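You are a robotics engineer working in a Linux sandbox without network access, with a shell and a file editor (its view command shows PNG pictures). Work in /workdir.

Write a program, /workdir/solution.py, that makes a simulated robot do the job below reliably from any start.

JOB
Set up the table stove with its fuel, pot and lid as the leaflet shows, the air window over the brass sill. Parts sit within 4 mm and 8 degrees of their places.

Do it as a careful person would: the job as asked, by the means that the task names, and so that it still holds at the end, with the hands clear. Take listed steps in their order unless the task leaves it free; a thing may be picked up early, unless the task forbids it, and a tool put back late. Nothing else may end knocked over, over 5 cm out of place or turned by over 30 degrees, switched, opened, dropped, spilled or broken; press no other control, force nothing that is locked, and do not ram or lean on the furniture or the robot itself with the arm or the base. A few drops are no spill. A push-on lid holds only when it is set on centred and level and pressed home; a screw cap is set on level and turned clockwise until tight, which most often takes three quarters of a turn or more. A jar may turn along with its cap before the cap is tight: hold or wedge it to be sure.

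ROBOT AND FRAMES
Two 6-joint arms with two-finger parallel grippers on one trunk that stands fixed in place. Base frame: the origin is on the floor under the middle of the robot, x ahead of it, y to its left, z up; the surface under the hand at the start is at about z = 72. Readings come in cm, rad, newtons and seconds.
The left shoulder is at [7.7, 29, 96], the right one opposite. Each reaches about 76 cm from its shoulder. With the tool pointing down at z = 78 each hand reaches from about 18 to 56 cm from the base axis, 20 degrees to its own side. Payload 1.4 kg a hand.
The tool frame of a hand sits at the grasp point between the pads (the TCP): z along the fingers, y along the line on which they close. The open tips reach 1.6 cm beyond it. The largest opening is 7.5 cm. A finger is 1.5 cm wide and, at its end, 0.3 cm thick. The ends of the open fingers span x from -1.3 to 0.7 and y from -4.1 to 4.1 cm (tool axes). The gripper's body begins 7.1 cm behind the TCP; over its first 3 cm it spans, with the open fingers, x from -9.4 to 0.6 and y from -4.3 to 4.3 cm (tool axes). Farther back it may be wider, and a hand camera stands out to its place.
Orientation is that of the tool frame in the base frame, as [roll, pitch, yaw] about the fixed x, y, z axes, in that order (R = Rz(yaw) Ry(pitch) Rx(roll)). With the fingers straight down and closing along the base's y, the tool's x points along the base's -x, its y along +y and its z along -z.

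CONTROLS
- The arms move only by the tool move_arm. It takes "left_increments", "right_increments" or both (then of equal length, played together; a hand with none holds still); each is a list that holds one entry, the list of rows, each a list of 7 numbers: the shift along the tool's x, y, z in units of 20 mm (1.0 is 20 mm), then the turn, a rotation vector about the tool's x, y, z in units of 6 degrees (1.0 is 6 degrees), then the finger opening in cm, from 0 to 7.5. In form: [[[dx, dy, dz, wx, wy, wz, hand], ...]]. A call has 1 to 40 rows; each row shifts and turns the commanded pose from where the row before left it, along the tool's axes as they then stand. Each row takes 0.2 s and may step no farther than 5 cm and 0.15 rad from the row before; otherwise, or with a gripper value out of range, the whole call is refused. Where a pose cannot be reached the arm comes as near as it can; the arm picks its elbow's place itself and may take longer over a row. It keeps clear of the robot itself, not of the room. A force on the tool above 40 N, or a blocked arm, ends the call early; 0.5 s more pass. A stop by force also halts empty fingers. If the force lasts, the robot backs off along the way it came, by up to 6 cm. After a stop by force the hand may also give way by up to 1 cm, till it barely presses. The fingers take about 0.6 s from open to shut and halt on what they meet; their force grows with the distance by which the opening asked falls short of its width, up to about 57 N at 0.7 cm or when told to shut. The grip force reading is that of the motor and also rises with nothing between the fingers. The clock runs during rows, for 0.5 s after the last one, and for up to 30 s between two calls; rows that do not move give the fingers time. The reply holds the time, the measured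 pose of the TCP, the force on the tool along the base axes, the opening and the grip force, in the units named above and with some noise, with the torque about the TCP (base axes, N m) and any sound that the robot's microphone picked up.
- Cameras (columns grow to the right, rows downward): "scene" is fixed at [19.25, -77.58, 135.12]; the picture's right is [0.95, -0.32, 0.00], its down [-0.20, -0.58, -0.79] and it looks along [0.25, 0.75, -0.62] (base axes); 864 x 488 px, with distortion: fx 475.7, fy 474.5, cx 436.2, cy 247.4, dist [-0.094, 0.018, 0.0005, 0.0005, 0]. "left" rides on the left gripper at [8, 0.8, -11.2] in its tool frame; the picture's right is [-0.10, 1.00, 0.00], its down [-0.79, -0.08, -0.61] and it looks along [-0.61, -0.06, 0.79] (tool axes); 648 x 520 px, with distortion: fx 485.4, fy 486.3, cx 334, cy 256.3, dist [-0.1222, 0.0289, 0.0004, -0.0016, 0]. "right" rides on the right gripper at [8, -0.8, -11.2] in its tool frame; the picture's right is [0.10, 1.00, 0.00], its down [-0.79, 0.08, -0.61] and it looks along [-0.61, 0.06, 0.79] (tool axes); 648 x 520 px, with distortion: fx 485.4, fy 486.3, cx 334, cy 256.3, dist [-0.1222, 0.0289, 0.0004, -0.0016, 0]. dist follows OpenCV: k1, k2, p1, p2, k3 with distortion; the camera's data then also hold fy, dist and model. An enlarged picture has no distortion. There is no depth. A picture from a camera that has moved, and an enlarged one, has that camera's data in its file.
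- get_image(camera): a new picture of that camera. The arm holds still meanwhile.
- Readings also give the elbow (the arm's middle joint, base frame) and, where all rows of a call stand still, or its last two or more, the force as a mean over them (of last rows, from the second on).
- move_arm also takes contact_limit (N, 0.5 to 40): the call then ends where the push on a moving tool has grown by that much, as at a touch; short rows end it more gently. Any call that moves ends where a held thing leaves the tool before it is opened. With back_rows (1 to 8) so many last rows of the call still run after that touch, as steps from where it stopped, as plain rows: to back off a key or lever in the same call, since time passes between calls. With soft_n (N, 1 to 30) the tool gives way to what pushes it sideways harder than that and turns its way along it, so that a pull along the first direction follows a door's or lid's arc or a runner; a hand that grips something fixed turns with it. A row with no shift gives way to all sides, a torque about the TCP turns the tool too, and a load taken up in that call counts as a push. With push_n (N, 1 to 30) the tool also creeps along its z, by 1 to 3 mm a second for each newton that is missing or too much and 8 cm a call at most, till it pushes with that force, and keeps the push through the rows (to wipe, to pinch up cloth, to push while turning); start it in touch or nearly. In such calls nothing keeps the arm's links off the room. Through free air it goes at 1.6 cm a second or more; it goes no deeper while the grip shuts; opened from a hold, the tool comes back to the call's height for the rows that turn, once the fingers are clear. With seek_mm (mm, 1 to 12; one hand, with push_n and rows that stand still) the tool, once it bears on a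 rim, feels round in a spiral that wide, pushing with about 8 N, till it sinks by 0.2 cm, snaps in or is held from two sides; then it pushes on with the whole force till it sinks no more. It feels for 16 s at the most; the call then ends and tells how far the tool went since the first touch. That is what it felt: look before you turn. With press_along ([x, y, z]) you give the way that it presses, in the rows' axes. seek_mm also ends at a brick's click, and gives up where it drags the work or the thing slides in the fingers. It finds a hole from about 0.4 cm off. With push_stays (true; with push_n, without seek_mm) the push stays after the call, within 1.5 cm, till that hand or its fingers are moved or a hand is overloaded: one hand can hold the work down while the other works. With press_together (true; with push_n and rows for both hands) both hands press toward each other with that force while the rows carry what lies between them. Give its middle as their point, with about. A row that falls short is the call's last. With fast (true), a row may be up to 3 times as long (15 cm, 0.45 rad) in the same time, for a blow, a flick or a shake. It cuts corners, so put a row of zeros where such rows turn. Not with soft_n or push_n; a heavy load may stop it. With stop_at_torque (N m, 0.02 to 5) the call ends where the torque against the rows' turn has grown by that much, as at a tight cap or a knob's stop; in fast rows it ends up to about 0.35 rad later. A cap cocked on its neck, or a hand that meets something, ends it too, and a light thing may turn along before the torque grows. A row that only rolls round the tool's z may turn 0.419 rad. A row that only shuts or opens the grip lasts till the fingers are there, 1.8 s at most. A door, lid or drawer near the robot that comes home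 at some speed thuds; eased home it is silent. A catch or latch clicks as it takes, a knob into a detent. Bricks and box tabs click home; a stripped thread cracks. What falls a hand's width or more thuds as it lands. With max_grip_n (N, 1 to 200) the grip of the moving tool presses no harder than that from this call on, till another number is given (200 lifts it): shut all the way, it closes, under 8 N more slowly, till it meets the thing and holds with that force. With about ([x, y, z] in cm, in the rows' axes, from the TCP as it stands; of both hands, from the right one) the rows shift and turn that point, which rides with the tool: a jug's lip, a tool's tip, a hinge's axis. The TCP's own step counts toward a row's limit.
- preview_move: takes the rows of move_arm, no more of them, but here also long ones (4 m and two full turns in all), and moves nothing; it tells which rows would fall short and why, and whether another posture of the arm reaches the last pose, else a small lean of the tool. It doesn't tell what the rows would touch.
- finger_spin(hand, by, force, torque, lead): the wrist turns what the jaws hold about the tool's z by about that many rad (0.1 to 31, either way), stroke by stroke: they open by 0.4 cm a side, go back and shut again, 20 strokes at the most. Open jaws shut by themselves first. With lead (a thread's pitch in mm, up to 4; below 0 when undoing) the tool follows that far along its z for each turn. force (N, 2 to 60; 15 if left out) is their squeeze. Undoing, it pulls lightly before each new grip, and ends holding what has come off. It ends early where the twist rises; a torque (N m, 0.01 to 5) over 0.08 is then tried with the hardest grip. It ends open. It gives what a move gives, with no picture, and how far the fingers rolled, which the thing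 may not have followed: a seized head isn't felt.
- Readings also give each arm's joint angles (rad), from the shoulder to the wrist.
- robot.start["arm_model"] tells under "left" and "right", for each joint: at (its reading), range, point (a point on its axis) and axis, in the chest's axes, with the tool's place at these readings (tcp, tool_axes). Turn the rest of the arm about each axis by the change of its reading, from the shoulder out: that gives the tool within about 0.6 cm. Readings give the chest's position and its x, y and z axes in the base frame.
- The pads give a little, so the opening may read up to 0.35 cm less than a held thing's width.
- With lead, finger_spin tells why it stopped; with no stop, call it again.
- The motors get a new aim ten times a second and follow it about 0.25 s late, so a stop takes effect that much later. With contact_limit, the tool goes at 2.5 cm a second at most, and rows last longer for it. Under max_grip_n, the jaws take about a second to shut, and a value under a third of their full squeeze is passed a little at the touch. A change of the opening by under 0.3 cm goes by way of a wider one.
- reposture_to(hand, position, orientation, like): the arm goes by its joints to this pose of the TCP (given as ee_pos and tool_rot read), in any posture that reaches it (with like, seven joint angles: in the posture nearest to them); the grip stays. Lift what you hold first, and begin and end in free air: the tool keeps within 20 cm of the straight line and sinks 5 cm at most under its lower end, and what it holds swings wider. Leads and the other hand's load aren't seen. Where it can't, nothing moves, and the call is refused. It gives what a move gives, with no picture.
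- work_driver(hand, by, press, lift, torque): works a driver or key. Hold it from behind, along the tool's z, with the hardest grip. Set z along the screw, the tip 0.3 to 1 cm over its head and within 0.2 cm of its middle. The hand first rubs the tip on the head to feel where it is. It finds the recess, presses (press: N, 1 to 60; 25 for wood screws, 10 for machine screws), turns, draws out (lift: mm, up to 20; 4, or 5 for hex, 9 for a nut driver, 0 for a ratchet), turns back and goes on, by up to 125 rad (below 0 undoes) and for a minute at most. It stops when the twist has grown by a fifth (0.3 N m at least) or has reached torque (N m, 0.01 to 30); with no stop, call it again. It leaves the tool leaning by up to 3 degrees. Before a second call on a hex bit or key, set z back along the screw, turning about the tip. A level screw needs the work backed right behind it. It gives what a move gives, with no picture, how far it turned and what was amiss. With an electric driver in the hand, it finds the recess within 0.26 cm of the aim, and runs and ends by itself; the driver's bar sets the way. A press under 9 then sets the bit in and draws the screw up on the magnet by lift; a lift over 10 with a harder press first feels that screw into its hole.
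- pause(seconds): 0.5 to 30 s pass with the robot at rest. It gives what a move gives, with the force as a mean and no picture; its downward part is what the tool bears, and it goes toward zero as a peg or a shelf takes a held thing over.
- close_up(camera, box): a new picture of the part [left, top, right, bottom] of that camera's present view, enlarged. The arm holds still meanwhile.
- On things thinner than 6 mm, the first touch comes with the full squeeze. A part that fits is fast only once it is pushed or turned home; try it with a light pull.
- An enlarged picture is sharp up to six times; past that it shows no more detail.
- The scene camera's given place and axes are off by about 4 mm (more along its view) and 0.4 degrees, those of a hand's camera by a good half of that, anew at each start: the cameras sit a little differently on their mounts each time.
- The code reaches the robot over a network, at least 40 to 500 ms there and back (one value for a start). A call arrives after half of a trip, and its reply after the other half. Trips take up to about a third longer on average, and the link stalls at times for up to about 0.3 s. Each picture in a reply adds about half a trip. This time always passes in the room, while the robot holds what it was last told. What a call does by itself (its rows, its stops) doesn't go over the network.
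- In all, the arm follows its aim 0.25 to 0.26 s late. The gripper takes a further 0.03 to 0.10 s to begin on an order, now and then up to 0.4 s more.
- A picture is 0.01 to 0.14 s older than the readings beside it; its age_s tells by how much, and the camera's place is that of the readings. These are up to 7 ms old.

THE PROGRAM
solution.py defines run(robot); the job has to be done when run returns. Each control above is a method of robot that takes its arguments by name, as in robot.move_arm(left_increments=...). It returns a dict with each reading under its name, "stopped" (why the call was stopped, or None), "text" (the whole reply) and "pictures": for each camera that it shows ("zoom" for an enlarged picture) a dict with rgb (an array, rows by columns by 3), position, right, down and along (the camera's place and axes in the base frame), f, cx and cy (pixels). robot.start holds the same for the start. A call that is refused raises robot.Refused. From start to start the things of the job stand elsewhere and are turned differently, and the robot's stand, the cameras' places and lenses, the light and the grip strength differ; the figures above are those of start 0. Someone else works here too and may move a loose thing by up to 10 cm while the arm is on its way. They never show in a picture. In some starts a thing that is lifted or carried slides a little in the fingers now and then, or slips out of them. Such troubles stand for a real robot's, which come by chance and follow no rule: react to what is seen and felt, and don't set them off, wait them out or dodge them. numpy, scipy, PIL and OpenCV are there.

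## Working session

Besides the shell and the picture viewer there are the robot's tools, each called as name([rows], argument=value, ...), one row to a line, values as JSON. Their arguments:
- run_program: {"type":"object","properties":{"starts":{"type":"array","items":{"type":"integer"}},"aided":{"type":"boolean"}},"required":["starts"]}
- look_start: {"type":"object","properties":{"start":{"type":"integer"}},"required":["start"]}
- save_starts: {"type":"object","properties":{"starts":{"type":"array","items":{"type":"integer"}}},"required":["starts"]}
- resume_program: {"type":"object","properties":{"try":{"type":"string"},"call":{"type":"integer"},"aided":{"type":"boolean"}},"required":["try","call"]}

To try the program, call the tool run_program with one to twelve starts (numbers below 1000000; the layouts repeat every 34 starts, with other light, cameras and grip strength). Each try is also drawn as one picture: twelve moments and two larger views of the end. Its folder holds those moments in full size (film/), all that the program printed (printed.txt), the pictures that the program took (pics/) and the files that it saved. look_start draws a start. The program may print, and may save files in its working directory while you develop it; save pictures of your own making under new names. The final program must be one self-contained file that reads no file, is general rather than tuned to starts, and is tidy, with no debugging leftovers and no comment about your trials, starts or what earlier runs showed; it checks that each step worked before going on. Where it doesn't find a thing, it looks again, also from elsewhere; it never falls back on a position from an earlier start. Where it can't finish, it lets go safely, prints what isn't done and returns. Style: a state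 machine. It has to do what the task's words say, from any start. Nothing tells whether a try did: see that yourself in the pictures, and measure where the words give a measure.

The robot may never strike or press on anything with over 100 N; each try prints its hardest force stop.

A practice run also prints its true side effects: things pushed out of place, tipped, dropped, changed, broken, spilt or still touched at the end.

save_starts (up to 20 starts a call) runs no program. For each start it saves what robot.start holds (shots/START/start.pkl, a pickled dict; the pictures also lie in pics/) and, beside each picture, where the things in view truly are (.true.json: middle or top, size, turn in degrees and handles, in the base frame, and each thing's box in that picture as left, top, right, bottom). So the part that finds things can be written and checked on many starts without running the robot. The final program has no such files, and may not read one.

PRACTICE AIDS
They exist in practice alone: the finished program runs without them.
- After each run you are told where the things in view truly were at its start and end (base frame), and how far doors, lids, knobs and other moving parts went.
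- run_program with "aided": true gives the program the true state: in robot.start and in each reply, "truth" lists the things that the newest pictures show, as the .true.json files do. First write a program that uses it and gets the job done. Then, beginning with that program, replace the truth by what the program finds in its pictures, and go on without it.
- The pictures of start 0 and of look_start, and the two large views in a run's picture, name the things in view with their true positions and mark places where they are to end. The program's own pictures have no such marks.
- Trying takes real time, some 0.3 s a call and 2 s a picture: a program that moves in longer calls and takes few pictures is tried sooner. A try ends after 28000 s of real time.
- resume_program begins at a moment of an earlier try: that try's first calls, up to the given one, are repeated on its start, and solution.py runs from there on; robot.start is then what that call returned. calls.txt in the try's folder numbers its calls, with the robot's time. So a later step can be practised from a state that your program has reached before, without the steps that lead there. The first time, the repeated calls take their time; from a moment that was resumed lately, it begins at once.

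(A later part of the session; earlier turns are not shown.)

```bash
cd /workdir; cat dev/src/h_plan.py
```

```text
# --------------------------------------------------------------------------------------
# Planning: grips, routes and viewpoints, all in true poses and true joint angles
# --------------------------------------------------------------------------------------

FINGER_ROOM = 0.95      # between an open finger and the part
HIGH = 11.0             # an empty hand passes above every loose part
HOVER = 0.55            # a part is lined up this far above its entry
ARMS_APART, TRUNK_ROOM, HAND_ROOM = 5.0, 0.8, 0.5
CAUTIONS = 1.0, 0.5, 0.0  # shares of the last two that are kept: less where nothing else will do
RIGHTING_LEAN = 22 * DEG  # let go at this lean, a part falls back on its foot
CLEAR_SIGHT = 18 * DEG  # from the tool's axis to the middle of what the fingers leave of the camera's view


def grips(part):
    """Tool poses in the part's axes that hold it, and a cost for each."""
    hold, poses, costs = part.hold, [], []
    pad = np.array([-0.2, 0, 1.6]) - np.array([0.1, 0, 0.5]) * min(2.5, part.depth)
    nearest = min(np.hypot(x, y) for x, y, _, _ in hold.spots)
    for (x, y, heading, bank), tilt in itertools.product(hold.spots, np.arange(hold.tilts[0], hold.tilts[1] + 1, 5) * DEG):
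        tool = tool_pose((x, y, 0), heading, tilt, bank) @ shift(-pad)
        poses.append(shift(Z * (hold.tip - apply(tool, FINGER_TIPS)[:, 2].min())) @ tool)
        costs.append(np.hypot(1, (tilt - 15 * DEG) / (20 * DEG)) - 1 + 0.3 * (np.hypot(x, y) - nearest))
    return np.array(poses), np.array(costs)


def restings(name, spot, frame, lean):
    """Poses of the part on this spot at every turn, leaning the way it does at `frame`, but by this angle."""
    shape, rot = PARTS[name].shape, turn(unit(np.cross(frame[2, :3], Z)) * lean)
    rest = pose(rot, -np.r_[rot[:2, 2] * shape.height / 2, (shape.points @ rot[2]).min()])
    return np.array([upright(*spot, yaw * DEG) @ rest for yaw in ANY_YAW])


def part_balls(part):
    points = part.shape.points
    _, first = np.unique(np.round(points / 1.5), axis=0, return_index=True)
    return np.c_[points[first], np.full(len(first), 0.1)]


def height_over_table(balls):
    return (balls[:, 2] - balls[:, 3]).min() - TABLE


@dataclass
class Plan:
    side: str
    grip: np.ndarray    # the tool in the part's axes
    goal: np.ndarray    # the part at the end
    cost: float
    seated: bool = True  # it ends on its support, not on the table
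    final: bool = True   # and is turned as it should be


class Planner:
    def __init__(self, belief):
        self.belief = belief
        self.table, self.caution = None, CAUTIONS[0]
        self.grips = {name: grips(PARTS[name]) for name in ORDER}

    def seats(self, name, leaning=False):
        """The poses at which the part sits right or, `leaning`, those at which it may be let go."""
        seat = PARTS[name].seat
        support, base = self.belief.pose(seat.support), self.belief.pose("base")
        middle, yaw = apply(support, Z * seat.rest), yaw_of(support)
        if name == "lid":  # it has room to make up for the play in the parts below
            middle[:2] += np.clip(base[:2, 3] - middle[:2], -0.08, 0.08)
            yaw = yaw_of(base)
        return np.array([upright(*middle, yaw + angle * DEG) @ pose(turn(X * lean), Z * abs(lean) * (seat.guide + 0.5))
                         for lean in np.array(seat.leans if leaning else [0]) * DEG for angle in seat.yaws])

    def obstacles(self, but=()):
        return [(PARTS[name].shape, frame) for name, frame in self.belief.things().items()
                if name not in but and self.belief.parents[name] not in self.belief.arms]

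    @staticmethod
    def gap(balls, obstacles):
        return min((shape.distance(apply(inverse(frame), balls[:, :3])) - balls[:, 3]).min()
                   for shape, frame in obstacles)

    def gap_to_trunk(self, side, q):
        """The room to spare before the robot refuses to come nearer to its own body."""
        kin, q = self.belief.arms[side].kin, self.belief.readings(side, q)
        return self.gap(np.vstack([moved(kin.forward(q), GUARDED), link_balls(kin, q)[4:]]), TRUNK) - self.caution * TRUNK_ROOM

    def gap_to_other_arm(self, side, q, hand, other_goal=None):
        """The room left to the other arm, as it stands and as it will at `other_goal`."""
        own = np.vstack([hand, link_balls(self.belief.arms[side].kin, q)[4:]])
        other = self.belief.body(other_side(side))
        if other_goal is not None:
            other = np.vstack([other, self.belief.body(other_side(side), other_goal)])
        return (length(own[:, None, :3] - other[:, :3]) - own[:, 3:] - other[:, 3]).min() - ARMS_APART

    def crowding(self, name, side, place, grip):
        """A cost for how near the open hand comes to other things on its way down to the part at this place."""
        tools = np.array([shift(Z * rise) @ place @ shift(Z * back) @ grip for back, rise in ((0, 0), (3, 0), (3, 4))])
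        hand = hand_balls(min(OPEN, PARTS[name].hold.width + 2 * FINGER_ROOM))
        hand = np.vstack([moved(frame, hand) for frame in tools])
        fingers, bulk = hand[hand[:, 3] < 1.25], hand[hand[:, 3] >= 1.25]
        on_stack = length(place[:2, 3] - self.belief.pose("base")[:2, 3]) < 1.5 and lean_of(place) < 8 * DEG
        postures = [q for q in self.belief.arms[side].kin.solve(tools) if np.isfinite(q).all()]
        gap = min(self.gap(fingers, TRUNK + self.obstacles({name} | (self.belief.stack() if on_stack else set()))),
                  min(self.gap(bulk, self.obstacles({name})), height_over_table(bulk)) - self.caution * HAND_ROOM,
                  *(self.gap_to_trunk(side, q) for q in postures))
        return 6 * np.exp(-gap / 0.6) if gap > 0.25 and height_over_table(fingers) > -0.1 else np.inf

    def room_below(self, name):
        """How far the part can go straight down."""
        balls, obstacles = moved(self.belief.pose(name), part_balls(PARTS[name])), self.obstacles({name})
        room = max(height_over_table(balls) + 0.1, 0)
        return next((fall for fall in np.arange(0, room, 0.2)
                     if self.gap(moved(shift(-Z * fall), balls), obstacles) < 0), room)

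    def strain(self, side, tools, rises):
        """The arm's cost of holding the tool at each of these poses and so far above; infinite where the table is in the way."""
        kin, hand = self.belief.arms[side].kin, hand_balls(0)
        lowest = (tools[..., 2, :3] @ hand[:, :3].T - hand[:, 3]).min(axis=-1) + tools[..., 2, 3]
        costs = [kin.strain(self.belief.readings(side, kin.solve(shift(Z * rise) @ tools))) for rise in rises]
        return np.where(lowest > TABLE - 0.1, np.max(costs, axis=0), np.inf)

    def options(self, name, side, start, goals):
        """The arm's costs of moving the part to each goal (rows) with each grip (columns)."""
        poses, costs = self.grips[name]
        seat = PARTS[name].seat
        to_clear = seat.entry - seat.rest + 2.5 if name != "stove" else 8.0
        turns = np.array([0.15 * abs(wrap(yaw_of(goal) - yaw_of(start))) + lean_of(goal) / DEG for goal in goals])
        return (costs + self.strain(side, start @ poses, (0, 6)) + turns[:, None]
                + 1.5 * self.strain(side, goals[:, None] @ poses, (0, to_clear)))

    def transfer(self, name, start, goals, shunned=()):
        """The cheapest way to take the part from `start` to one of the goals in a single grip."""
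        poses, sides = self.grips[name][0], list(self.belief.arms)
        costs = np.array([self.options(name, side, start, goals) for side in sides])
        for side, grip in shunned:
            costs[sides.index(side)] += 1.5 * (np.abs(poses - grip).max(axis=(1, 2)) < 0.3)
        best, bar, crowded, routes = None, np.inf, {}, 0
        for index in np.argsort(costs, axis=None):
            if costs.flat[index] >= bar or routes > 30:
                break
            arm, goal, grip = np.unravel_index(index, costs.shape)
            plan = Plan(sides[arm], poses[grip], goals[goal], costs.flat[index])
            for place in (start, plan.goal):
                key = arm, np.round(place @ plan.grip, 2).tobytes()
                if key not in crowded and plan.cost < bar:
                    crowded[key] = self.crowding(name, plan.side, place, plan.grip)
                plan.cost += crowded.get(key, np.inf)
            if plan.cost < bar:
                routes += 1
                if self.can_carry(name, start, plan):
                    best, bar = plan, plan.cost - 0.1
        return best

    def can_carry(self, name, start, plan):
        ends = self.belief.arms[plan.side].kin.solve(np.array([start, plan.goal]) @ plan.grip)
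        return self.route(plan.side, *ends, PARTS[name].hold.width, name, inverse(plan.grip), alone=True) is not None

    def note_table(self):
        """Wherever things stand, and between them, there is table."""
        rims = [apply(frame, PARTS[name].shape.points)[:, :2] for name, frame in self.belief.things().items()]
        self.table = ConvexHull(np.vstack(rims)).equations

    def free_spots(self, name):
        """Places on the table with room for this part, roomiest first, and the room at each."""
        shape = PARTS[name].shape
        spots = grid(np.arange(22, 60, 1.5), np.arange(-45, 45, 1.5), [TABLE])
        spots = spots[(spots[:, :2] @ self.table[:, :2].T + self.table[:, 2]).max(axis=1) < -0.7 * shape.radius]
        rim = rings((shape.radius, 1), (shape.radius / 2, 1), (shape.radius, shape.height), (0, 1))
        rooms = np.min([other.distance(apply(inverse(frame), spots[:, None] + rim)).min(axis=1)
                        for other, frame in self.obstacles({name})], axis=0)
        chosen = []
        for index in np.argsort(-rooms)[:(rooms > 1.0).sum()]:
            if all(length(spots[index] - spot) > 5 for spot, _ in chosen):
                chosen.append((spots[index], rooms[index]))
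        return chosen

    def relay(self, name, start, spots, shunned, lean=0.0):
        """A move to one of these spots, from which a second grip takes the part to its seat.

        It is set down at this `lean`. If that leaves it on its side, the second grip only has to stand it up.
        """
        seats, sides, stops = self.seats(name, leaning=True), list(self.belief.arms), []
        for spot, room in spots:
            turned = restings(name, spot, start, lean)
            ends = seats if lean <= RIGHTING_LEAN else restings(name, spot, start, RIGHTING_LEAN)[::2]
            for goals in [turned] if PARTS[name].seat.yaws == ANY_YAW and lean <= RIGHTING_LEAN else turned[:, None]:
                cost = sum(min(self.options(name, side, *leg).min() for side in sides)
                           for leg in ((start, goals), (goals[0], ends)))
                stops.append((cost + 3 * np.exp(-room / 1.5), goals, ends, spot[2] > TABLE))
        plans = []
        for cost, goals, ends, seated in sorted(stops, key=lambda stop: stop[0])[:30]:
            plan = np.isfinite(cost) and len(plans) < 4 and self.transfer(name, start, goals, shunned)
            onward = plan and self.transfer(name, plan.goal, ends)
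            if onward:
                plans.append(Plan(plan.side, plan.grip, plan.goal, plan.cost + onward.cost + 1, seated, False))
        return min(plans, key=lambda plan: plan.cost, default=None)

    def plan(self, name, shunned):
        for self.caution in CAUTIONS:
            plan = self.next_move(name, shunned)
            if plan:
                return plan
        return None

    def next_move(self, name, shunned):
        """The part's next move toward its seat. The lid may stop on the pot to be turned there."""
        start = self.belief.pose(name)
        plans = [self.transfer(name, start, self.seats(name, leaning=True), shunned)]
        if plans[0] and (plans[0].cost < 3 or self.belief.parents[name]):
            return plans[0]
        if name == "lid":
            plans.append(self.relay(name, start, [(self.seats(name)[0, :3, 3], np.inf)], shunned))
        if name != "lid" or not any(plans):
            plans.append(self.relay(name, start, self.free_spots(name), shunned))
        for lean in (RIGHTING_LEAN, lean_of(start)):
            if lean_of(start) > 2 * RIGHTING_LEAN and not any(plans):
                plans.append(self.relay(name, start, self.free_spots(name)[:8], shunned, lean))
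        return min(filter(None, plans), key=lambda plan: plan.cost, default=None)

    def take_off(self, name, shunned):
        """A move of a part from the stack to the table."""
        goals = [upright(*spot, yaw * DEG) for spot, _ in self.free_spots(name)[:6] for yaw in ANY_YAW[::3]]
        plan = goals and self.transfer(name, self.belief.pose(name), np.array(goals), shunned)
        return plan and Plan(plan.side, plan.grip, plan.goal, plan.cost, False, False)

    def set_aside(self, name, side, choice):
        """A plan that takes a held part to a free spot on the table, the nearer the better.

        Each `choice` gives another.
        """
        grip, start = inverse(self.belief.links[name]), self.belief.pose(name)
        spots = self.free_spots(name)
        if self.room_below(name) > height_over_table(moved(start, part_balls(PARTS[name]))):
            spots.append((np.r_[start[:2, 3], TABLE], 3.0))
        plans = [Plan(side, grip, upright(*spot, yaw_of(start) + yaw),
                      3 * np.exp(-room / 1.5) + 0.1 * length(spot - start[:3, 3]) + abs(yaw), False, False)
                 for spot, room in spots for yaw in wrap(np.array(ANY_YAW) * DEG)]
        for plan in plans:
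            plan.cost += self.strain(side, plan.goal @ grip, (0, 5))
            plan.cost += self.crowding(name, side, plan.goal, grip) if plan.cost < 12 else np.inf
        plans = sorted((plan for plan in plans if plan.cost < np.inf), key=lambda plan: plan.cost)[:20]
        plans = [plan for plan in plans if self.can_carry(name, start, plan)]
        return plans[choice % len(plans)] if plans else None

    def sweep(self, side, start, goal, carried, bow):
        """Tool poses along a line, bent aside by `bow`; a carried part stays level."""
        kin = self.belief.arms[side].kin
        ends = [kin.forward(q) @ (np.eye(4) if carried is None else carried) for q in (start, goal)]
        count = int(max(length(ends[1][:3, 3] - ends[0][:3, 3]) / 1.5, np.abs(goal - start).max() / 0.08)) + 2
        shares = np.linspace(0, 1, count)
        frames = np.array([kin.forward(start + share * (goal - start)) for share in shares])
        if carried is not None:
            leans = [turn_vector(turn(-Z * yaw_of(end)) @ end[:3, :3]) for end in ends]
            frames = np.array([pose(turn(Z * yaw_of(frame @ carried)) @ turn(lean))
                               for frame, lean in zip(frames, np.linspace(*leans, count))])
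        frames[:, :3, 3] = np.linspace(ends[0][:3, 3], ends[1][:3, 3], count) + np.outer(np.sin(np.pi * shares), bow)
        return frames if carried is None else frames @ inverse(carried)

    def lifted(self, tools, balls, obstacles, margin, floor):
        """The same way, raised just over all that stands in it, with upright first and last legs."""
        centres = balls[:, :3] @ tools[:, :3, :3].transpose(0, 2, 1) + tools[:, None, :3, 3]
        needs = [TABLE + floor + balls[:, 3] - centres[..., 2]]
        needs += [shape.roof(frame, centres, balls[:, 3] + margin) for shape, frame in obstacles]
        heights = tools[:, 2, 3] + np.max(needs, axis=(0, 2)).clip(0)
        steps = np.abs(np.subtract.outer(*[np.arange(len(tools))] * 2))
        rises = (heights - 0.9 * (steps - 1).clip(0)).max(axis=1) - tools[:, 2, 3]
        first, last = (np.linspace(0, rise, int(rise / 1.5) + 2)[:-1] for rise in rises[[0, -1]])
        return np.array([shift(Z * rise) @ tools[0] for rise in first]
                        + [shift(Z * rise) @ tool for rise, tool in zip(rises, tools)]
                        + [shift(Z * rise) @ tools[-1] for rise in last[::-1]])

    def route(self, side, start, goal, width, name=None, carried=None, alone=False):
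        """Joint angles from `start` to `goal` for an empty hand, or for one with the named part at `carried`."""
        kin, hand = self.belief.arms[side].kin, hand_balls(width)
        balls = hand if name is None else np.vstack([hand, moved(carried, part_balls(PARTS[name]))])
        obstacles = self.obstacles({name})
        inward = unit((kin.origin - kin.forward((start + goal) / 2)[:3, 3]) * [1, 1, 0])
        for margin, bow in itertools.product((2.2, 1.4, 0.8), (0 * X, 7 * inward, 7 * X, 15 * inward)):
            tools = self.sweep(side, start, goal, carried, bow)
            tools = self.lifted(tools, balls, obstacles, margin, margin if name else HIGH * margin / 2.2)
            path = kin.solve(tools)
            reached = kin.margin(self.belief.readings(side, path)) > 0.04
            reached[[0, -1]] = True
            if name and not reached.all():
                continue
            for column in path.T:
                column[~reached] = np.interp(np.flatnonzero(~reached), np.flatnonzero(reached), column[reached])
            if np.abs(np.diff(path, axis=0)).max() < 0.5 and self.passable(side, path, reached, balls, alone):
                return path
        return None

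    def passable(self, side, path, reached, balls, alone):
        """Checks a path against the robot, and against the things where it had to leave its planned line."""
        kin, gaps = self.belief.arms[side].kin, []
        for q, as_planned in zip(path, reached):
            hand = moved(kin.forward(q), balls)
            gaps.append(min(self.gap(hand, TRUNK), self.gap_to_trunk(side, q),
                            np.inf if alone else self.gap_to_other_arm(side, q, hand)))
            if not as_planned and min(self.gap(hand, self.obstacles()), height_over_table(hand)) < 0.8:
                return False
        return gaps[-1] > 0 and min(gaps) > min(1.0, gaps[0] - 0.3, gaps[-1] - 0.3)

    def viewpoints(self, side, points, distance, slope, bearing=None, other_goal=None, sight=CLEAR_SIGHT):
        """Postures, best first, from which the hand's camera sees these points with little in between."""
        kin, target = self.belief.arms[side].kin, (points.min(axis=0) + points.max(axis=0)) / 2
        outward = np.arctan2(*(target - kin.origin)[1::-1])
        mount = self.belief.links[side + " camera"][:3, 3]
        trials = grid(outward + np.arange(-75, 76, 15) * DEG, slope + np.arange(-10, 41, 10) * DEG,
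                      distance + np.array([-4, 0, 5, 10]))
        tools = np.array([tool_pose(target - far * turn(Z * heading) @ turn(Y * dip) @ X, heading,
                                    np.pi / 2 - dip - sight) @ shift(-mount) for heading, dip, far in trials])
        postures = kin.solve(tools)
        costs = (0.4 * self.strain(side, tools, (0,)) + ((trials[:, 1] - slope) / 0.45) ** 2
                 + ((trials[:, 2] - distance) / 12) ** 2)
        if bearing is not None:
            costs += (wrap(trials[:, 0] - bearing) / 0.8) ** 2
        blockers, obstacles, found = Blockers(self.belief, side), self.obstacles(), []
        for index in np.argsort(costs)[:min(70, np.isfinite(costs).sum())]:
            hand = moved(tools[index], hand_balls(OPEN))
            room = min(self.gap(hand, obstacles), height_over_table(hand) - HIGH + 4,
                       self.gap_to_trunk(side, postures[index]) + TRUNK_ROOM,
                       self.gap_to_other_arm(side, postures[index], hand, other_goal))
            if room > 2.5:
                hidden = blockers.hide(apply(tools[index], mount), points, but=[side, *self.belief.stack()])
                found.append((costs[index] + 4 * hidden.mean() + 2 * np.exp(-room / 2), index))
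        return [postures[index] for _, index in sorted(found)]


def other_side(side):
    return "left" if side == "right" else "right"
```

```bash
cd /workdir; cat dev/src/j_job.py
```

```text
# --------------------------------------------------------------------------------------
# The job, as a state machine
# --------------------------------------------------------------------------------------

MOST_CARRIES, MOST_INSERTIONS = 3, 5  # for one grip, and for one carry
MOST_PICKS, MOST_TROUBLES = 36, 24    # for the whole job
SEARCH_SPOTS = [(42, 20), (42, -22), (55, 0), (32, 0), (55, 25), (55, -28), (30, 28), (30, -32), (45, 38), (45, -45)]


class State(Enum):
    WAKE = auto()
    SURVEY = auto()
    FIND = auto()
    PLAN = auto()
    REACH = auto()
    GRASP = auto()
    LIFT = auto()
    CARRY = auto()
    ALIGN = auto()
    LOWER = auto()
    RELEASE = auto()
    CHECK = auto()
    REVIEW = auto()
    RECOVER = auto()
    ABANDON = auto()
    RETIRE = auto()
    DONE = auto()


class Job:
    def __init__(self, robot):
        self.robot = robot
        self.arms = {side: Arm(robot, side) for side in ("left", "right")}
        self.belief = Belief(self.arms, robot.start["pictures"])
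        self.eyes = Eyes(robot, self.belief)
        self.planner = Planner(self.belief)
        self.hands = Hands(self.belief, self.planner)
        self.todo, self.name, self.plan, self.watcher, self.shunned = list(ORDER), None, None, None, []
        self.picks = self.carries = self.insertions = self.seatings = self.troubles = 0

    def run(self):
        state = State.WAKE
        while state is not State.DONE:
            try:
                state = getattr(self, "on_" + state.name.lower())()
            except (Setback, Interrupted, self.robot.Refused, ValueError) as trouble:
                print(f"Trouble in {state.name}: {trouble}")
                state = self.after_trouble(state)
        print("Not done: " + ", ".join(self.todo) if self.todo else "The stove is set up.")

    def after_trouble(self, state):
        self.troubles += 1
        if state in (State.REACH, State.GRASP):
            self.shunned.append((self.side, self.plan.grip))
        if state is State.RETIRE or self.troubles > MOST_TROUBLES + 8:
            return State.DONE
        if self.troubles > MOST_TROUBLES + 4:
            return State.ABANDON if self.holding else State.RETIRE
        return State.RECOVER

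    # The part in work

    @property
    def part(self):
        return PARTS[self.name]

    @property
    def side(self):
        return self.plan.side

    @property
    def arm(self):
        return self.arms[self.side]

    @property
    def holding(self):
        return self.belief.parents.get(self.name) in self.arms

    def gripping_pose(self):
        return self.belief.pose(self.name) @ self.plan.grip

    def goal(self):
        """Where the part is to go, by the latest look at its support."""
        if not self.plan.seated:
            return self.plan.goal
        seats = self.planner.seats(self.name, leaning=True)
        if self.part.seat.yaws == ANY_YAW or not self.plan.final:
            return upright(*seats[0, :3, 3], yaw_of(self.plan.goal))
        return nearest_turn(seats, self.plan.goal)

    def placing_pose(self, rise=0.0):
        return shift(Z * rise) @ self.goal() @ inverse(self.belief.links[self.name])

    def entry(self):
        """The height over its goal at which the part first meets something."""
        return self.part.seat.entry - self.part.seat.rest if self.plan.seated else 0.0

    def offsets(self, goal):
        """How far the points of the part's guiding edge lie from where they are at `goal`."""
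        edge, actual = ring(self.part.seat.guide, 0), self.belief.pose(self.name)
        if self.part.seat.yaws == ANY_YAW or self.name == "lid":
            goal = goal @ upright(0, 0, 0, yaw_of(actual) - yaw_of(goal))
        return apply(actual, edge) - apply(goal, edge)

    def off_axis(self, name):
        return length(self.belief.pose(name)[:2, 3] - self.belief.pose("base")[:2, 3])

    def has_moved(self, start):
        step = difference(start, self.belief.pose(self.name))
        return length(step[:3]) > 1.5 or length(step[3:]) > 15 * DEG

    def shut_fingers(self):
        """Grips, and tells whether the part is between the pads."""
        hold = self.part.hold
        self.arm.grip(0, hold.force)
        return max(hold.width - 0.6, 0.08) < self.arm.width < hold.width + 0.35

    def depth_of_grip(self):
        tips = apply(inverse(self.belief.links[self.name]), FINGER_TIPS)
        return self.part.shape.height - tips[:, 2].min()

    def holds_firmly(self):
        swing = difference(self.plan.grip, inverse(self.belief.links[self.name]))[3:]
        return self.depth_of_grip() > 0.5 * self.part.depth and length(swing) < 12 * DEG

    def sits_right(self, name, slack):
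        """Whether the part is on its support, and within so many times the tolerances."""
        seat = PARTS[name].seat
        if name in self.eyes.missing or name not in self.belief.stack():
            return False
        actual = self.belief.pose(name)
        step = difference(nearest_turn(self.planner.seats(name), actual), actual)
        return max(length(step[:2]) / 0.3, (step[2] + seat.guide * lean_of(actual)) / 0.3, self.off_axis(name) / 0.36,
                   0 if seat.yaws == ANY_YAW else abs(step[5]) / (5 * DEG)) < slack

    def take_stock(self):
        """Lists the parts from the lowest that does not sit right."""
        slack = min(1 + 0.1 * max(self.seatings - 1, 0), 1.3)
        right = [self.sits_right(name, slack if name in self.todo else 1.6) for name in ORDER]
        self.todo = ORDER[(right + [False]).index(False):]

    # Looking

    def search(self, wanted, witnesses=1):
        """Looks from one place after another until all the wanted things are known."""
        free = [side for side in self.arms if not self.belief.held_by(side)]
        for attempt in range(2 * len(SEARCH_SPOTS)):
            doubtful = [name for name in wanted if not self.eyes.knows(name, witnesses)]
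            if not doubtful:
                break
            name = doubtful[attempt % len(doubtful)]
            if name in self.belief.links and (name not in self.eyes.missing or attempt < 4):
                spot = self.belief.pose(name)[:3, 3]
            else:
                spot = np.r_[SEARCH_SPOTS[attempt % len(SEARCH_SPOTS)], TABLE]
            side = "left" if spot[1] + (10, -10)[attempt % 2] > 0 else "right"
            side = side if side in free else free[0]
            self.hands.park(other_side(side))
            bearing = np.arctan2(*(spot - self.arms[side].kin.origin)[1::-1]) + (0, 0.8, -0.8)[attempt % 3]
            if self.hands.face(side, ring(7, 2) + spot, 38, 55 * DEG, bearing=bearing, sight=24 * DEG):
                self.hands.open(side)
                self.eyes.look(side)
            if attempt % 5 == 1:
                self.eyes.look("scene")
        return all(self.eyes.knows(name) for name in wanted)

    def post_watcher(self, place):
        """Has the free hand's camera watch the part at this pose from the side."""
        points = apply(place, rings((self.part.shape.radius, 0), (self.part.seat.guide, -3), (0, 1)))
        side, posture = other_side(self.side), self.arm.kin.solve(place @ self.plan.grip)
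        self.watcher = side if self.hands.face(side, points, 33, 38 * DEG, other_goal=posture) else "scene"

    def dismiss_watcher(self):
        watcher, self.watcher = self.watcher, None
        if watcher in self.arms:
            self.hands.park(watcher)

    def watch(self, *others):
        """Looks with the working hand and with the watcher, and returns what either has seen."""
        seen = self.eyes.look(self.side, [self.name, *others])
        if self.watcher:
            seen |= self.eyes.look(self.watcher, [self.name, *others], zoom=True)
        return seen

    def watch_hold(self, *others):
        """Looks at the part in hand. On its way to the stack it has to lie firmly where it lay."""
        before = self.belief.links[self.name]
        seen = self.watch(*others)
        if self.plan.seated and self.name not in seen:
            raise Setback(f"the {self.name} is not seen in the hand")
        if self.plan.seated and not self.holds_firmly() or length(difference(before, self.belief.links[self.name])[:3]) > 0.8:
            raise Setback(f"the {self.name} has slid in the fingers")
        return seen

    def watch_seat(self):
        """Looks at the part in hand and at the stack, and tells whether the stack was seen."""
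        stack = self.belief.stack()
        seen = self.watch_hold(*stack)
        if self.plan.seated and stack & self.eyes.missing:
            raise Setback("not in its place: " + ", ".join(sorted(stack & self.eyes.missing)))
        return bool(seen & stack)

    # The states

    def on_wake(self):
        pictures = self.robot.start["pictures"]
        for side in self.arms:
            self.eyes.calibrate(side, pictures[side])
        for camera in (*self.arms, "scene"):
            self.eyes.study(camera, pictures[camera])
        return State.SURVEY

    def on_survey(self):
        for side, arm in self.arms.items():
            arm.tune()
            arm.travel([arm.kin.solve(PARKED[side])], 3.5)
        for camera in ("scene", *self.arms):
            self.eyes.look(camera)
        self.search(["base", *ORDER], witnesses=2)
        self.planner.note_table()
        return State.FIND

    def on_find(self):
        """Picks the part to move: the next to go on, or one that has to come off before it."""
        self.plan = None
        self.eyes.trace([name for name in ORDER if not self.eyes.knows(name, witnesses=2)])
        self.search(ORDER)
        self.eyes.trace([])
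        self.take_stock()
        if not self.todo:
            return State.REVIEW
        in_the_way = [name for name in self.todo[1:] if name not in self.eyes.missing and not self.belief.on_table(name)]
        name = in_the_way[-1] if in_the_way else self.todo[0]
        if name != self.name:
            self.name, self.seatings, self.shunned = name, 0, []
        if self.picks >= MOST_PICKS or self.troubles >= MOST_TROUBLES or not self.eyes.knows(name):
            return State.RETIRE
        return State.PLAN if self.search(["base"]) else State.RETIRE

    def on_plan(self):
        self.picks, self.carries, self.watcher = self.picks + 1, 0, None
        planning = self.planner.plan if self.name == self.todo[0] else self.planner.take_off
        self.plan = planning(self.name, self.shunned) or None
        if self.plan is None:
            self.eyes.missing.add(self.name)
            raise Setback(f"no grip takes the {self.name} to its place")
        return State.REACH

    def on_reach(self):
        self.hands.park(other_side(self.side))
        self.arm.grip(self.part.hold.width + 2 * FINGER_ROOM)
        tool, start = self.gripping_pose(), self.belief.pose(self.name)
        height = max(HIGH + TABLE - tool[2, 3] + 1.6, 6)
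        backs = [-min(height, height / max(-tool[2, 2], 0.1)) * share * tool[:3, 2] * [1, 1, 0] for share in (1, 0.5, 0)]
        self.hands.go_to(self.side, [shift(back + Z * rise) @ tool for rise in (height, 6) for back in backs])
        if lean_of(tool) < 132 * DEG:
            self.post_watcher(start)
        if self.name not in self.watch():
            self.eyes.missing.add(self.name)
            return State.FIND
        return State.FIND if self.has_moved(start) else State.GRASP

    def on_grasp(self):
        start, run_up = self.belief.pose(self.name), self.part.depth + 1.5
        self.hands.go_to(self.side, [shift(start[:3, 2] * run_up) @ self.gripping_pose()])
        for attempt in range(5):
            if self.name not in self.watch() or self.has_moved(start):
                return State.RECOVER
            miss = self.belief.pose(self.side)[:3, 3] - self.gripping_pose()[:3, 3]
            if np.all(np.abs(miss) < np.array([0.25, 0.25, 0.15]) * (1 + 0.25 * attempt)):
                break
            self.hands.come_down(self.side, self.gripping_pose(), RUN_UP if attempt else run_up, up=start[:3, 2])
        else:
            raise Setback(f"the fingers do not get round the {self.name}")
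        if not self.shut_fingers():
            raise Setback(f"the fingers closed to {self.arm.width} cm on the {self.name}")
        return State.LIFT

    def on_lift(self):
        stacked, up = not self.belief.on_table(self.name), unit(Z + self.belief.pose(self.name)[:3, 2])
        self.belief.hand_over(self.name, self.side, IN_HAND)
        self.arm.weight = self.part.hold.weight
        self.arm.weight_at = apply(self.belief.links[self.name], self.part.shape.middle)
        self.hands.rise(self.side, 2.0 + stacked * (self.part.seat.entry - self.part.seat.rest), up)
        if self.name not in self.watch() or not self.holds_firmly():
            raise Setback(f"the {self.name} did not come along")
        return State.CARRY

    def on_carry(self):
        self.carries, self.insertions = self.carries + 1, 0
        self.dismiss_watcher()
        top = max(self.belief.pose(name)[2, 3] + PARTS[name].shape.height for name in self.belief.stack())
        clear = top - self.goal()[2, 3] + 2.0 if self.plan.seated else 3.0
        self.hands.go_to(self.side, [self.placing_pose(clear)], self.watch_hold)
        self.post_watcher(shift(Z * self.entry()) @ self.goal())
        if not self.watch_seat() and self.plan.seated:
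            self.eyes.missing.add("base")
            raise Setback("the base is not where it was")
        if clear > self.entry() + 3.5:
            self.hands.go_to(self.side, [self.placing_pose(self.entry() + HOVER + RUN_UP)])
        return State.ALIGN

    def on_align(self):
        self.insertions += 1
        if self.insertions > MOST_INSERTIONS:
            raise Setback(f"the {self.name} does not go in")
        hover = self.entry() + HOVER
        self.hands.come_down(self.side, self.placing_pose(hover), lead_in=LEAD_IN)
        self.watch_seat()
        for attempt in range(8 if self.plan.seated else 2):
            self.hands.come_down(self.side, self.placing_pose(hover), lead_in=LEAD_IN, relax=False)
            offsets = self.offsets(shift(Z * hover) @ self.goal())
            if offsets[:, 2].mean() > 0.8:
                raise Setback(f"something is in the {self.name}'s way")
            if length(offsets[:, :2]).max() < 0.08 + 0.015 * attempt and np.abs(offsets[:, 2]).max() < 0.3:
                break
        return State.LOWER

    def on_lower(self):
        tool, entry = self.placing_pose(), self.entry()
        height = entry + HOVER
        if entry > 1.4:
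            self.hands.sink(self.side, tool, height, entry - 0.8)
            height = entry - 0.8
        if self.offsets(self.goal())[:, 2].mean() < height + 0.45:
            self.hands.sink(self.side, tool, height, -0.25)
        self.arm.relax()
        if not self.plan.seated:
            return State.RELEASE
        self.watch_seat()
        offsets = self.offsets(self.goal())
        seated = offsets[:, 2].max() < 0.35 and length(offsets[:, :2]).max() < 0.35
        centred = self.off_axis(self.name) < 0.2 + 0.03 * self.insertions or not self.plan.final or self.insertions > 3
        if seated and centred:
            return State.RELEASE
        self.hands.rise(self.side, max(entry + HOVER - offsets[:, 2].min(), 0.5) + 0.5)
        return State.ALIGN

    def on_release(self):
        self.seatings += self.plan.final
        self.arm.weight = 0.0
        self.arm.relax()
        self.arm.grip(self.part.hold.width + 1.5)
        if self.plan.seated:
            self.belief.hand_over(self.name, self.part.seat.support, SET_DOWN)
        else:
            self.belief.hand_over(self.name, None, FALLEN)
            self.belief.settle(self.name)
        self.hands.rise(self.side, self.part.depth + 3.0)
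        return State.CHECK

    def on_check(self):
        if self.name not in self.watch():
            self.eyes.missing.add(self.name)
        return State.FIND

    def on_review(self):
        """Looks the whole stack over from both sides."""
        for side in self.arms:
            self.hands.park(other_side(side))
            if self.hands.face(side, apply(self.belief.pose("base"), rings((9, 0), (7, 18))), 38, 35 * DEG):
                self.eyes.look(side, self.belief.stack())
        self.take_stock()
        return State.FIND if self.todo else State.RETIRE

    def on_recover(self):
        """Backs off. A part that is still in hand gets another try, or is set down on the table."""
        if self.plan is None:
            return State.SURVEY if self.planner.table is None else State.FIND
        if self.holding and not self.shut_fingers():
            self.arm.weight = 0.0
            self.belief.stand(self.name, self.belief.pose(self.name)[2, 3] - self.planner.room_below(self.name), FALLEN)
            self.eyes.trace([self.name])
        if not self.holding:
            self.arm.grip(self.part.hold.width + 2 * FINGER_ROOM)
            self.hands.rise(self.side, 7)
            return State.FIND
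        self.hands.rise(self.side, 2)
        if self.name not in self.watch():  # it may hang by the very tips
            hanging = shift(-Z * max(self.depth_of_grip(), 0)) @ self.belief.pose(self.name)
            self.belief.attach(self.name, self.side, inverse(self.belief.pose(self.side)) @ hanging, IN_HAND)
        self.search(sorted(self.belief.stack() & self.eyes.missing))
        self.take_stock()
        if (self.carries >= MOST_CARRIES or not self.holds_firmly() or self.todo[0] != self.name
                or not self.eyes.knows("base")):
            aside = self.planner.set_aside(self.name, self.side, max(self.carries - MOST_CARRIES, 0))
            if aside is None:
                return State.ABANDON
            self.plan = aside
        return State.CARRY

    def on_abandon(self):
        """Sets the part down on whatever is under it."""
        with suppress(Interrupted):
            self.hands.rise(self.side, -self.planner.room_below(self.name))
        self.plan.seated = self.plan.final = False
        return State.RELEASE

    def on_retire(self):
        for side in self.arms:
            self.hands.park(side)
        return State.DONE


def run(robot):
    Job(robot).run()
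```

```bash
cd /workdir; cat dev/src/g_eyes.py
```

```text
# --------------------------------------------------------------------------------------
# Looking: follow the known parts from picture to picture, and find the missing ones
# --------------------------------------------------------------------------------------

FAIR_SCORE, GOOD_SCORE = 0.35, 0.43
SHARP = 7  # pixels to a cm
COLOUR_AXES = np.array([[1 / 3, 1 / 3, 1 / 3], [-1, 0, 1], [-0.5, 1, -0.5]], np.float32).T
WOOD, WOOD_TOLERANCE = (0, 0.03, -0.01), (0.3, 0.1, 0.035)
TABLE_XS, TABLE_YS = np.arange(12, 78, 0.7), np.arange(-64, 58, 0.7)
TUMBLES = [turn(axis * lean * DEG) for lean, count in ((0, 1), (22, 6), (45, 9), (68, 12), (90, 14), (125, 10), (160, 4))
           for axis in ring(1, 0, count)]


def bell(colours, middle, tolerance):
    return np.exp(-0.5 * (((colours - np.float32(middle)) / np.float32(tolerance)) ** 2).sum(-1))


def standpoint(view):
    return tuple(np.round(view.told[:3, 3] / 15))


class Blockers:
    """All that may stand between a camera and a part."""

    def __init__(self, belief, camera):
        self.solids = [(name, PARTS[name].shape, frame, 0.15) for name, frame in belief.things().items()]
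        self.solids += [(None, shape, frame, 1.5) for shape, frame in TRUNK]
        for side, arm in belief.arms.items():
            grow = 0.15 if side == camera else 0.3
            for shape in (PALM, *finger_solids(arm.width)):
                self.solids.append((side, shape, belief.pose(side), grow))
        balls = np.vstack([belief.body(side) for side in belief.arms if side != camera])
        self.balls = balls[balls[:, 3] > 1.25]

    def hide(self, eye, points, but=()):
        hidden = passes_through(eye, points, self.balls[:, :3], self.balls[:, 3] + 0.5)
        for name, shape, frame, grow in self.solids:
            if name not in but:
                hidden |= shape.hides(apply(inverse(frame), eye), apply(inverse(frame), points), grow)
        return hidden


class Shot:
    """One picture, with what was believed when it was taken."""

    def __init__(self, belief, camera, picture):
        self.belief, self.camera, self.view = belief, camera, View(picture)

    def frame(self):
        return self.belief.viewpoint(self.camera, self.view).pose

    def seen(self, name):
        return self.belief.seen_from(self.camera, self.view, name)

    def fit(self, name, box=None):
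        frame, blockers = self.frame(), Blockers(self.belief, self.camera)
        return EdgeFit(self.view, PARTS[name].shape,
                       lambda spots: blockers.hide(frame[:3, 3], apply(frame, spots), but=[name]), box)

    def is_sharp(self, name):
        """Whether the picture has pixels enough for the thing's details."""
        return self.view.f / length(self.seen(name).pose[:3, 3]) > SHARP

    def accept(self, name, match):
        self.belief.update(self.camera, self.view, name, match, PARTS[name].shape.extent)

    @cached_property
    def clear(self):
        """Where the robot itself does not cover the table."""
        rows, columns = self.view.valid.shape
        pixels = grid(np.arange(3, columns, 6), np.arange(3, rows, 6), [0])[:, :2]
        frame, rays = self.frame(), np.c_[(pixels - self.view.centre) / self.view.f, np.ones(len(pixels))]
        hidden = Blockers(self.belief, self.camera).hide(frame[:3, 3], apply(frame, 200 * rays), but=PARTS)
        hidden = cv2.dilate(hidden.reshape(-1, len(range(3, rows, 6))).T.astype(np.uint8), np.ones((3, 3)))
        return self.view.valid & (cv2.resize(hidden, (columns, rows), interpolation=cv2.INTER_NEAREST) == 0)

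    @cached_property
    def colours(self):
        """The picture's colours against that of the table top."""
        at = self.view.indices(apply(inverse(self.frame()), grid(range(22, 62), range(-40, 34), [TABLE])))
        tones = self.view.tone[at][self.clear[at]]
        tones = tones[(tones[:, 0] > tones[:, 1]) & (tones[:, 0] > tones[:, 2] + 0.25)]
        return (self.view.tone - (np.median(tones, axis=0) if len(tones) > 20 else (5.15, 5.05, 4.7))) @ COLOUR_AXES

    def likeness(self, name, known=()):
        """How likely each pixel is to show this thing, and not the table or one of the known things."""
        own = bell(self.colours, PARTS[name].looks.colour, PARTS[name].looks.tolerance)
        rest = bell(self.colours, WOOD, WOOD_TOLERANCE) + 0.05
        for other in known:
            outline = self.view.project(apply(self.seen(other).pose, PARTS[other].shape.points)).astype(np.int32)
            inside = cv2.fillConvexPoly(np.zeros_like(own), cv2.convexHull(outline), 1)
            rest += inside * (0.1 + 3 * bell(self.colours, PARTS[other].looks.colour, PARTS[other].looks.tolerance))
        return own / (own + rest)

    def vacant(self, name, places, known):
        """Whether the middle of the thing could be at these places, for all that stands around."""
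        looks, free = PARTS[name].looks, np.ones(len(places), bool)
        middles, radius = places + looks.patch.mean(axis=0) * [1, 1, 0], length(looks.patch[:, :2]).min()
        for other in known:
            spots = apply(inverse(self.belief.pose(other)), middles + Z)
            free &= PARTS[other].shape.distance(spots) > min(radius, 3.0)
        return free

    def has_colour(self, name, relative):
        looks = PARTS[name].looks
        at = self.view.indices(apply(relative, looks.patch))
        colours = self.colours[at][self.clear[at]]
        return len(colours) > 5 and bell(np.median(colours, axis=0), looks.colour, looks.tolerance) > 0.15

    def candidates(self, likeness, places, patch, surround, allowed, least):
        """Those of a grid of places at which the patch is most alike and the surround least, best first."""
        into_camera, means = inverse(self.frame()), []
        for points in (patch, surround):
            at = self.view.indices(apply(into_camera, places)[:, None] + points @ into_camera[:3, :3].T)
            count = self.clear[at].sum(1)
            means.append((likeness[at] * self.clear[at]).sum(1) / np.maximum(count, 0.6 * len(points)))
        response = (means[0] - 0.7 * means[1]) * allowed
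        table = cv2.GaussianBlur(response.reshape(len(TABLE_XS), -1), (0, 0), 0.8)
        peaks = np.flatnonzero((table >= cv2.dilate(table, np.ones((9, 9)))) & (table > least))
        return places[peaks[np.argsort(-table.ravel()[peaks])]]

    def discover(self, name, known):
        """The best match for a thing that may stand anywhere on the table, and its pose there."""
        part, fit, best = PARTS[name], self.fit(name), (Match(None), None)
        eye, places = self.belief.viewpoint(self.camera, self.view), grid(TABLE_XS, TABLE_YS, [TABLE])
        places = self.candidates(self.likeness(name), places, part.looks.patch, part.looks.surround,
                                 self.vacant(name, places, known), 0.25)
        for place, yaw in itertools.product(places[:3], part.looks.yaws):
            guess = upright(*place, yaw * DEG)
            seen = eye.inverse() @ Estimate(guess, 0 * eye.slope)
            sight = unit(inverse(seen.pose)[:3, 3])
            firmness = np.linalg.inv(self.belief.doubt(seen) + spread(10, 0.05, 0.003, 0.18))
            firmness[:3, :3] += (np.eye(3) - np.outer(sight, sight)) / (0.4 + 0.07 * part.shape.radius) ** 2
            match = fit.match(seen.pose, np.linalg.inv(firmness))
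            if match.share > 0.5 and match.score > best[0].score and self.has_colour(name, match.pose):
                found = eye.pose @ match.pose
                best = match, upright(*found[:2, 3], TABLE, yaw_of(found))
        return best

    def discover_in_hand(self, name, doubt):
        """The best match for a held part that has slid down between the pads or swung about them."""
        side, link, fit = self.belief.parents[name], self.belief.links[name], self.fit(name)
        tool, down = self.seen(side).pose, -self.belief.pose(side)[2, :3] * [1, 0, 1]
        doubt = doubt + adjoint(inverse(link)) @ SLID @ adjoint(inverse(link)).T
        matches = [fit.match(tool @ nudge(np.r_[down * slide, Y * swing]) @ link, doubt)
                   for slide in np.arange(0.5, PARTS[name].depth + 0.5) for swing in (0, -0.27, 0.27)]
        return max(matches, key=lambda match: match.score)

    def front_votes(self, name):
        """For each of a thing's four sides, whether this picture speaks for (1) or against (-1) its being the front."""
        looks, relative, votes = PARTS[name].looks, self.seen(name).pose, np.zeros(4)
        fit = self.fit(name, looks.mark)
        for quarter in range(4 if self.is_sharp(name) else 0):
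            turned = relative @ upright(0, 0, 0, quarter * np.pi / 2)
            if len(fit.visible(turned)[0]) >= looks.mark_points:
                score = fit.refine(turned, turned, np.eye(6) * 1e6, (1.0,)).score
                votes[quarter] = int(score > 0.48) - int(score < 0.36)
        return votes


class Clue:
    """What one picture tells of a lost part, which may lie anyhow, also on other things."""

    def __init__(self, shot, name, known):
        self.part, self.eye, self.fit = PARTS[name], shot.frame(), shot.fit(name)
        self.view, self.likeness = shot.view, shot.likeness(name, known)
        radius, places = self.part.shape.radius, grid(TABLE_XS, TABLE_YS, [TABLE])
        places[:, 2] += 0.6 * radius + np.max([PARTS[other].shape.roof(shot.belief.pose(other), places)
                                               for other in known - {"leaflet"}] + [0 * places[:, 2]], axis=0)
        patch, surround = (radius * points @ self.eye[:3, :3].T
                           for points in (rings((0.25, 0), (0.5, 0), (0.7, 0)), ring(1.4, 0)))
        sharp = self.view.f / length(places - self.eye[:3, 3]) > SHARP
        self.places = shot.candidates(self.likeness, places, patch, surround, sharp, 0.1)[:5]

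    def match(self, frame, doubt):
        """The best match near a pose in the room. It scores less where it lacks the part's colour."""
        match = self.fit.match(inverse(self.eye) @ frame, doubt)
        spots = apply(match.pose, self.part.looks.patch)
        spots = spots[self.view.shows(spots) & ~self.fit.hidden(spots)]
        tint = self.likeness[self.view.indices(spots)].mean() if len(spots) else 0.1
        return Match(self.eye @ match.pose, match.score - max(0.2 - tint, 0), match.share * (match.weight is not None))

    def depth_doubt(self, frame):
        sight = np.r_[unit(apply(inverse(frame), self.eye[:3, 3])), 0, 0, 0]
        return np.outer(sight, sight) * 2.3 ** 2

    def guesses(self):
        """At each likely place, the few different poses that match best."""
        shape, middle = self.part.shape, shift(self.part.shape.middle)
        doubt = adjoint(middle) @ spread(*[0.3 + 0.2 * shape.radius] * 2, 0.2, 0.2) @ adjoint(middle).T
        for place in self.places:
            frames = [pose(tumble @ turn(Z * yaw * DEG), place) @ inverse(middle)
                      for tumble in TUMBLES for yaw in self.part.looks.yaws]
            matches, best = [self.match(frame, doubt + self.depth_doubt(frame)) for frame in frames], []
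            for match in sorted(matches, key=lambda match: -match.score):
                is_new = all(match.pose[:3, 2] @ other[:3, 2] < np.cos(15 * DEG) for other in best)
                best += [match.pose] if is_new and match.score > FAIR_SCORE and match.share > 0.3 else []
            yield from best[:3]


class Trail:
    """The clues to a lost part. What one of them suggests, the others have to bear out."""

    def __init__(self, belief, name):
        self.belief, self.name, self.clues, self.guesses = belief, name, [], []

    def add(self, shot, known):
        self.clues.append(Clue(shot, self.name, known))
        frames = [shot.discover(self.name, known)[1], *self.clues[-1].guesses()]
        self.guesses += [(frame, len(self.clues) - 1, []) for frame in frames if frame is not None]

    def weigh(self, frame, source, matches):
        """How much all the clues speak for a guess, and its pose as a second one of them shows it."""
        doubt = FALLEN + self.clues[source].depth_doubt(frame)
        matches += [clue.match(frame, doubt) for clue in self.clues[len(matches):]]
        scores, shares = np.array([(match.score, match.share) for match in matches]).T
        sights = unit(np.array([clue.eye[:3, 3] for clue in self.clues]) - frame[:3, 3])
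        alike = sights @ sights.T > np.cos(15 * DEG)
        votes = shares * (scores - FAIR_SCORE - 0.04 * lean_of(frame) / np.pi) / np.maximum(alike @ shares, 1)
        others = votes * ~alike[source]
        return votes.sum() * (others.sum() > 0.1), matches[others.argmax()].pose

    def could_rest(self, frame, known):
        """Whether the part would touch the table or another thing there, and pass through neither."""
        points = apply(frame, PARTS[self.name].shape.points)
        gaps = [PARTS[other].shape.distance(apply(inverse(self.belief.pose(other)), points)) for other in known]
        gaps = np.min([points[:, 2] - TABLE, *gaps], axis=0)
        return gaps.min() < 0.8 and (gaps < -0.5).mean() < 0.03

    def verdict(self, known):
        """The part's pose, once there are clues enough to be sure of it."""
        results = sorted((self.weigh(*guess) for guess in self.guesses), key=lambda result: -result[0])
        return next((frame for evidence, frame in results
                     if len(self.clues) > 3 and evidence > 0.3 and self.could_rest(frame, known)), None)


class Eyes:
    def __init__(self, robot, belief):
        self.robot, self.belief = robot, belief
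        self.missing, self.witnesses, self.trails = set(PARTS), {name: set() for name in PARTS}, {}
        self.votes = {name: np.zeros(4) for name, part in PARTS.items() if part.looks.mark is not None}

    def knows(self, name, witnesses=1):
        """Whether the thing has been seen where it stands from so many places, and its front if it has one."""
        votes = self.votes.get(name, np.array([1, 0, 0, 0]))
        return (name not in self.missing and len(self.witnesses[name]) >= witnesses
                and votes[0] >= max(0, votes[1:].max() + 1))

    def trace(self, names):
        """From now on, these parts are sought in any pose and in several pictures together."""
        self.missing.update(names)
        self.trails = {name: Trail(self.belief, name) for name in names}

    def calibrate(self, side, picture):
        """Learns from the fingers how the hand's camera sits on its mount."""
        shot = Shot(self.belief, side, picture)
        seen, fingers = shot.seen(side), finger_outline(self.belief.arms[side].width)
        fit = EdgeFit(shot.view, fingers, lambda spots: np.zeros(len(spots), bool))
        match = fit.match(seen.pose, self.belief.doubt(seen))
        if match.score > GOOD_SCORE:
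            self.belief.update(side, shot.view, side, match, fingers.extent)

    def picture(self, camera, points=None):
        """A new picture, enlarged to these points if they fill little of the view."""
        lens = self.robot.start["pictures"][camera]
        size, middle = np.array(lens["rgb"].shape[1::-1]), np.array([lens["cx"], lens["cy"]])
        if points is not None:
            spots = apply(inverse(self.belief.pose(camera + " camera")), points)
            pixels = np.clip(spots[:, :2] / np.maximum(spots[:, 2:], 1) * lens["f"] + middle, 0, size)
            half = size * max(1 / 12, ((np.ptp(pixels, axis=0) / 2 + 15) / size).max())
            if half[0] < 0.42 * size[0]:
                centre = np.clip((pixels.min(axis=0) + pixels.max(axis=0)) / 2, half, size - half)
                box = [int(edge) for edge in (*(centre - half), *(centre + half))]
                return self.robot.close_up(camera=camera, box=box)["pictures"]["zoom"]
        return self.robot.get_image(camera=camera)["pictures"][camera]

    def look(self, camera, focus=(), zoom=False):
        """Takes a picture and returns the things recognised in it; those in `focus` may have shifted."""
        things = self.belief.things()
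        points = np.vstack([apply(things[name], PARTS[name].shape.points) for name in focus]) if zoom else None
        return self.study(camera, self.picture(camera, points), focus)

    def study(self, camera, picture, focus=()):
        self.belief.catch_up()
        shot = Shot(self.belief, camera, picture)
        names = sorted(self.belief.things(), key=lambda name: (name == "leaflet", -PARTS[name].shape.extent))
        names = [name for name in names if self.belief.parents[name] or name not in self.trails]
        seen = {name for name in names if self.track(shot, name, name in focus)}
        seen |= self.find_missing(shot)
        self.follow_trails(shot)
        for name in seen:
            self.witnesses[name].add(standpoint(shot.view))
        for name in seen & set(self.votes):
            if self.belief.parents[name] is None and self.votes[name][0] < 3:
                self.votes[name] += shot.front_votes(name)
                quarter = self.votes[name].argmax()
                self.votes[name] = np.roll(self.votes[name], -quarter)
                self.belief.turn_about_z(name, quarter * np.pi / 2)
        return seen

    def track(self, shot, name, restless):
        """Whether the picture shows the thing about where it was. If it should and doesn't, the thing is missing."""
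        parent = self.belief.parents[name]
        held = parent in self.belief.arms
        jolt = IN_HAND * 2 if held else SET_DOWN if parent else PUSHED if self.belief.on_table(name) else FALLEN
        seen, fit = shot.seen(name), shot.fit(name)
        doubt = self.belief.doubt(seen) + spread(0.03, 0.03, 0.004, 0.005)
        match = fit.match(seen.pose, doubt)
        if match.share < 0.2:
            return False
        if restless or match.score < GOOD_SCORE:
            wider = fit.match(seen.pose, doubt + jolt)
            miss = difference(seen.pose, wider.pose)
            if wider.score > max(FAIR_SCORE + 0.03, match.score - 0.02) and miss @ np.linalg.solve(doubt, miss) > 25:
                self.belief.loosen(name, jolt)
                match = wider
        if held and match.score < GOOD_SCORE + 0.05:
            slid = shot.discover_in_hand(name, doubt)
            if slid.score > max(GOOD_SCORE, match.score + 0.08):
                self.belief.attach(name, parent, inverse(shot.seen(parent).pose) @ slid.pose, jolt)
                match = slid
        if match.score < (FAIR_SCORE if len(self.witnesses[name]) > 1 else GOOD_SCORE):
            if not held and (match.share > 0.6 if parent is None else match.share > 0.4 and shot.is_sharp(name)):
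                self.missing.add(name)
            return False
        self.belief.loosen(name, jolt / 400)
        shot.accept(name, match)
        self.missing.discard(name)
        return True

    def find_missing(self, shot):
        found = set()
        known = set(self.belief.things()) - self.missing
        finds = {name: shot.discover(name, known) for name in self.missing - set(self.trails)}
        for name in sorted(finds, key=lambda name: -finds[name][0].score):
            match, place = finds[name]
            if match.score < GOOD_SCORE or not shot.vacant(name, place[None, :3, 3], known | found)[0]:
                continue
            self.note_find(name, place, ANYWHERE, [])
            shot.accept(name, match)
            found.add(name)
        return found

    def follow_trails(self, shot):
        known = set(self.belief.things()) - self.missing
        for name in self.missing & set(self.trails):
            trail = self.trails[name]
            trail.add(shot, known)
            frame = trail.verdict(known)
            if frame is not None:
                self.note_find(name, frame, FALLEN, [clue.view for clue in trail.clues])
                self.belief.settle(name)
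        self.trails = {name: trail for name, trail in self.trails.items() if name in self.missing}

    def note_find(self, name, frame, doubt, views):
        self.belief.attach(name, None, frame, doubt)
        self.missing.discard(name)
        self.witnesses[name] = {standpoint(view) for view in views}
        if name in self.votes:
            self.votes[name][:] = 0
```

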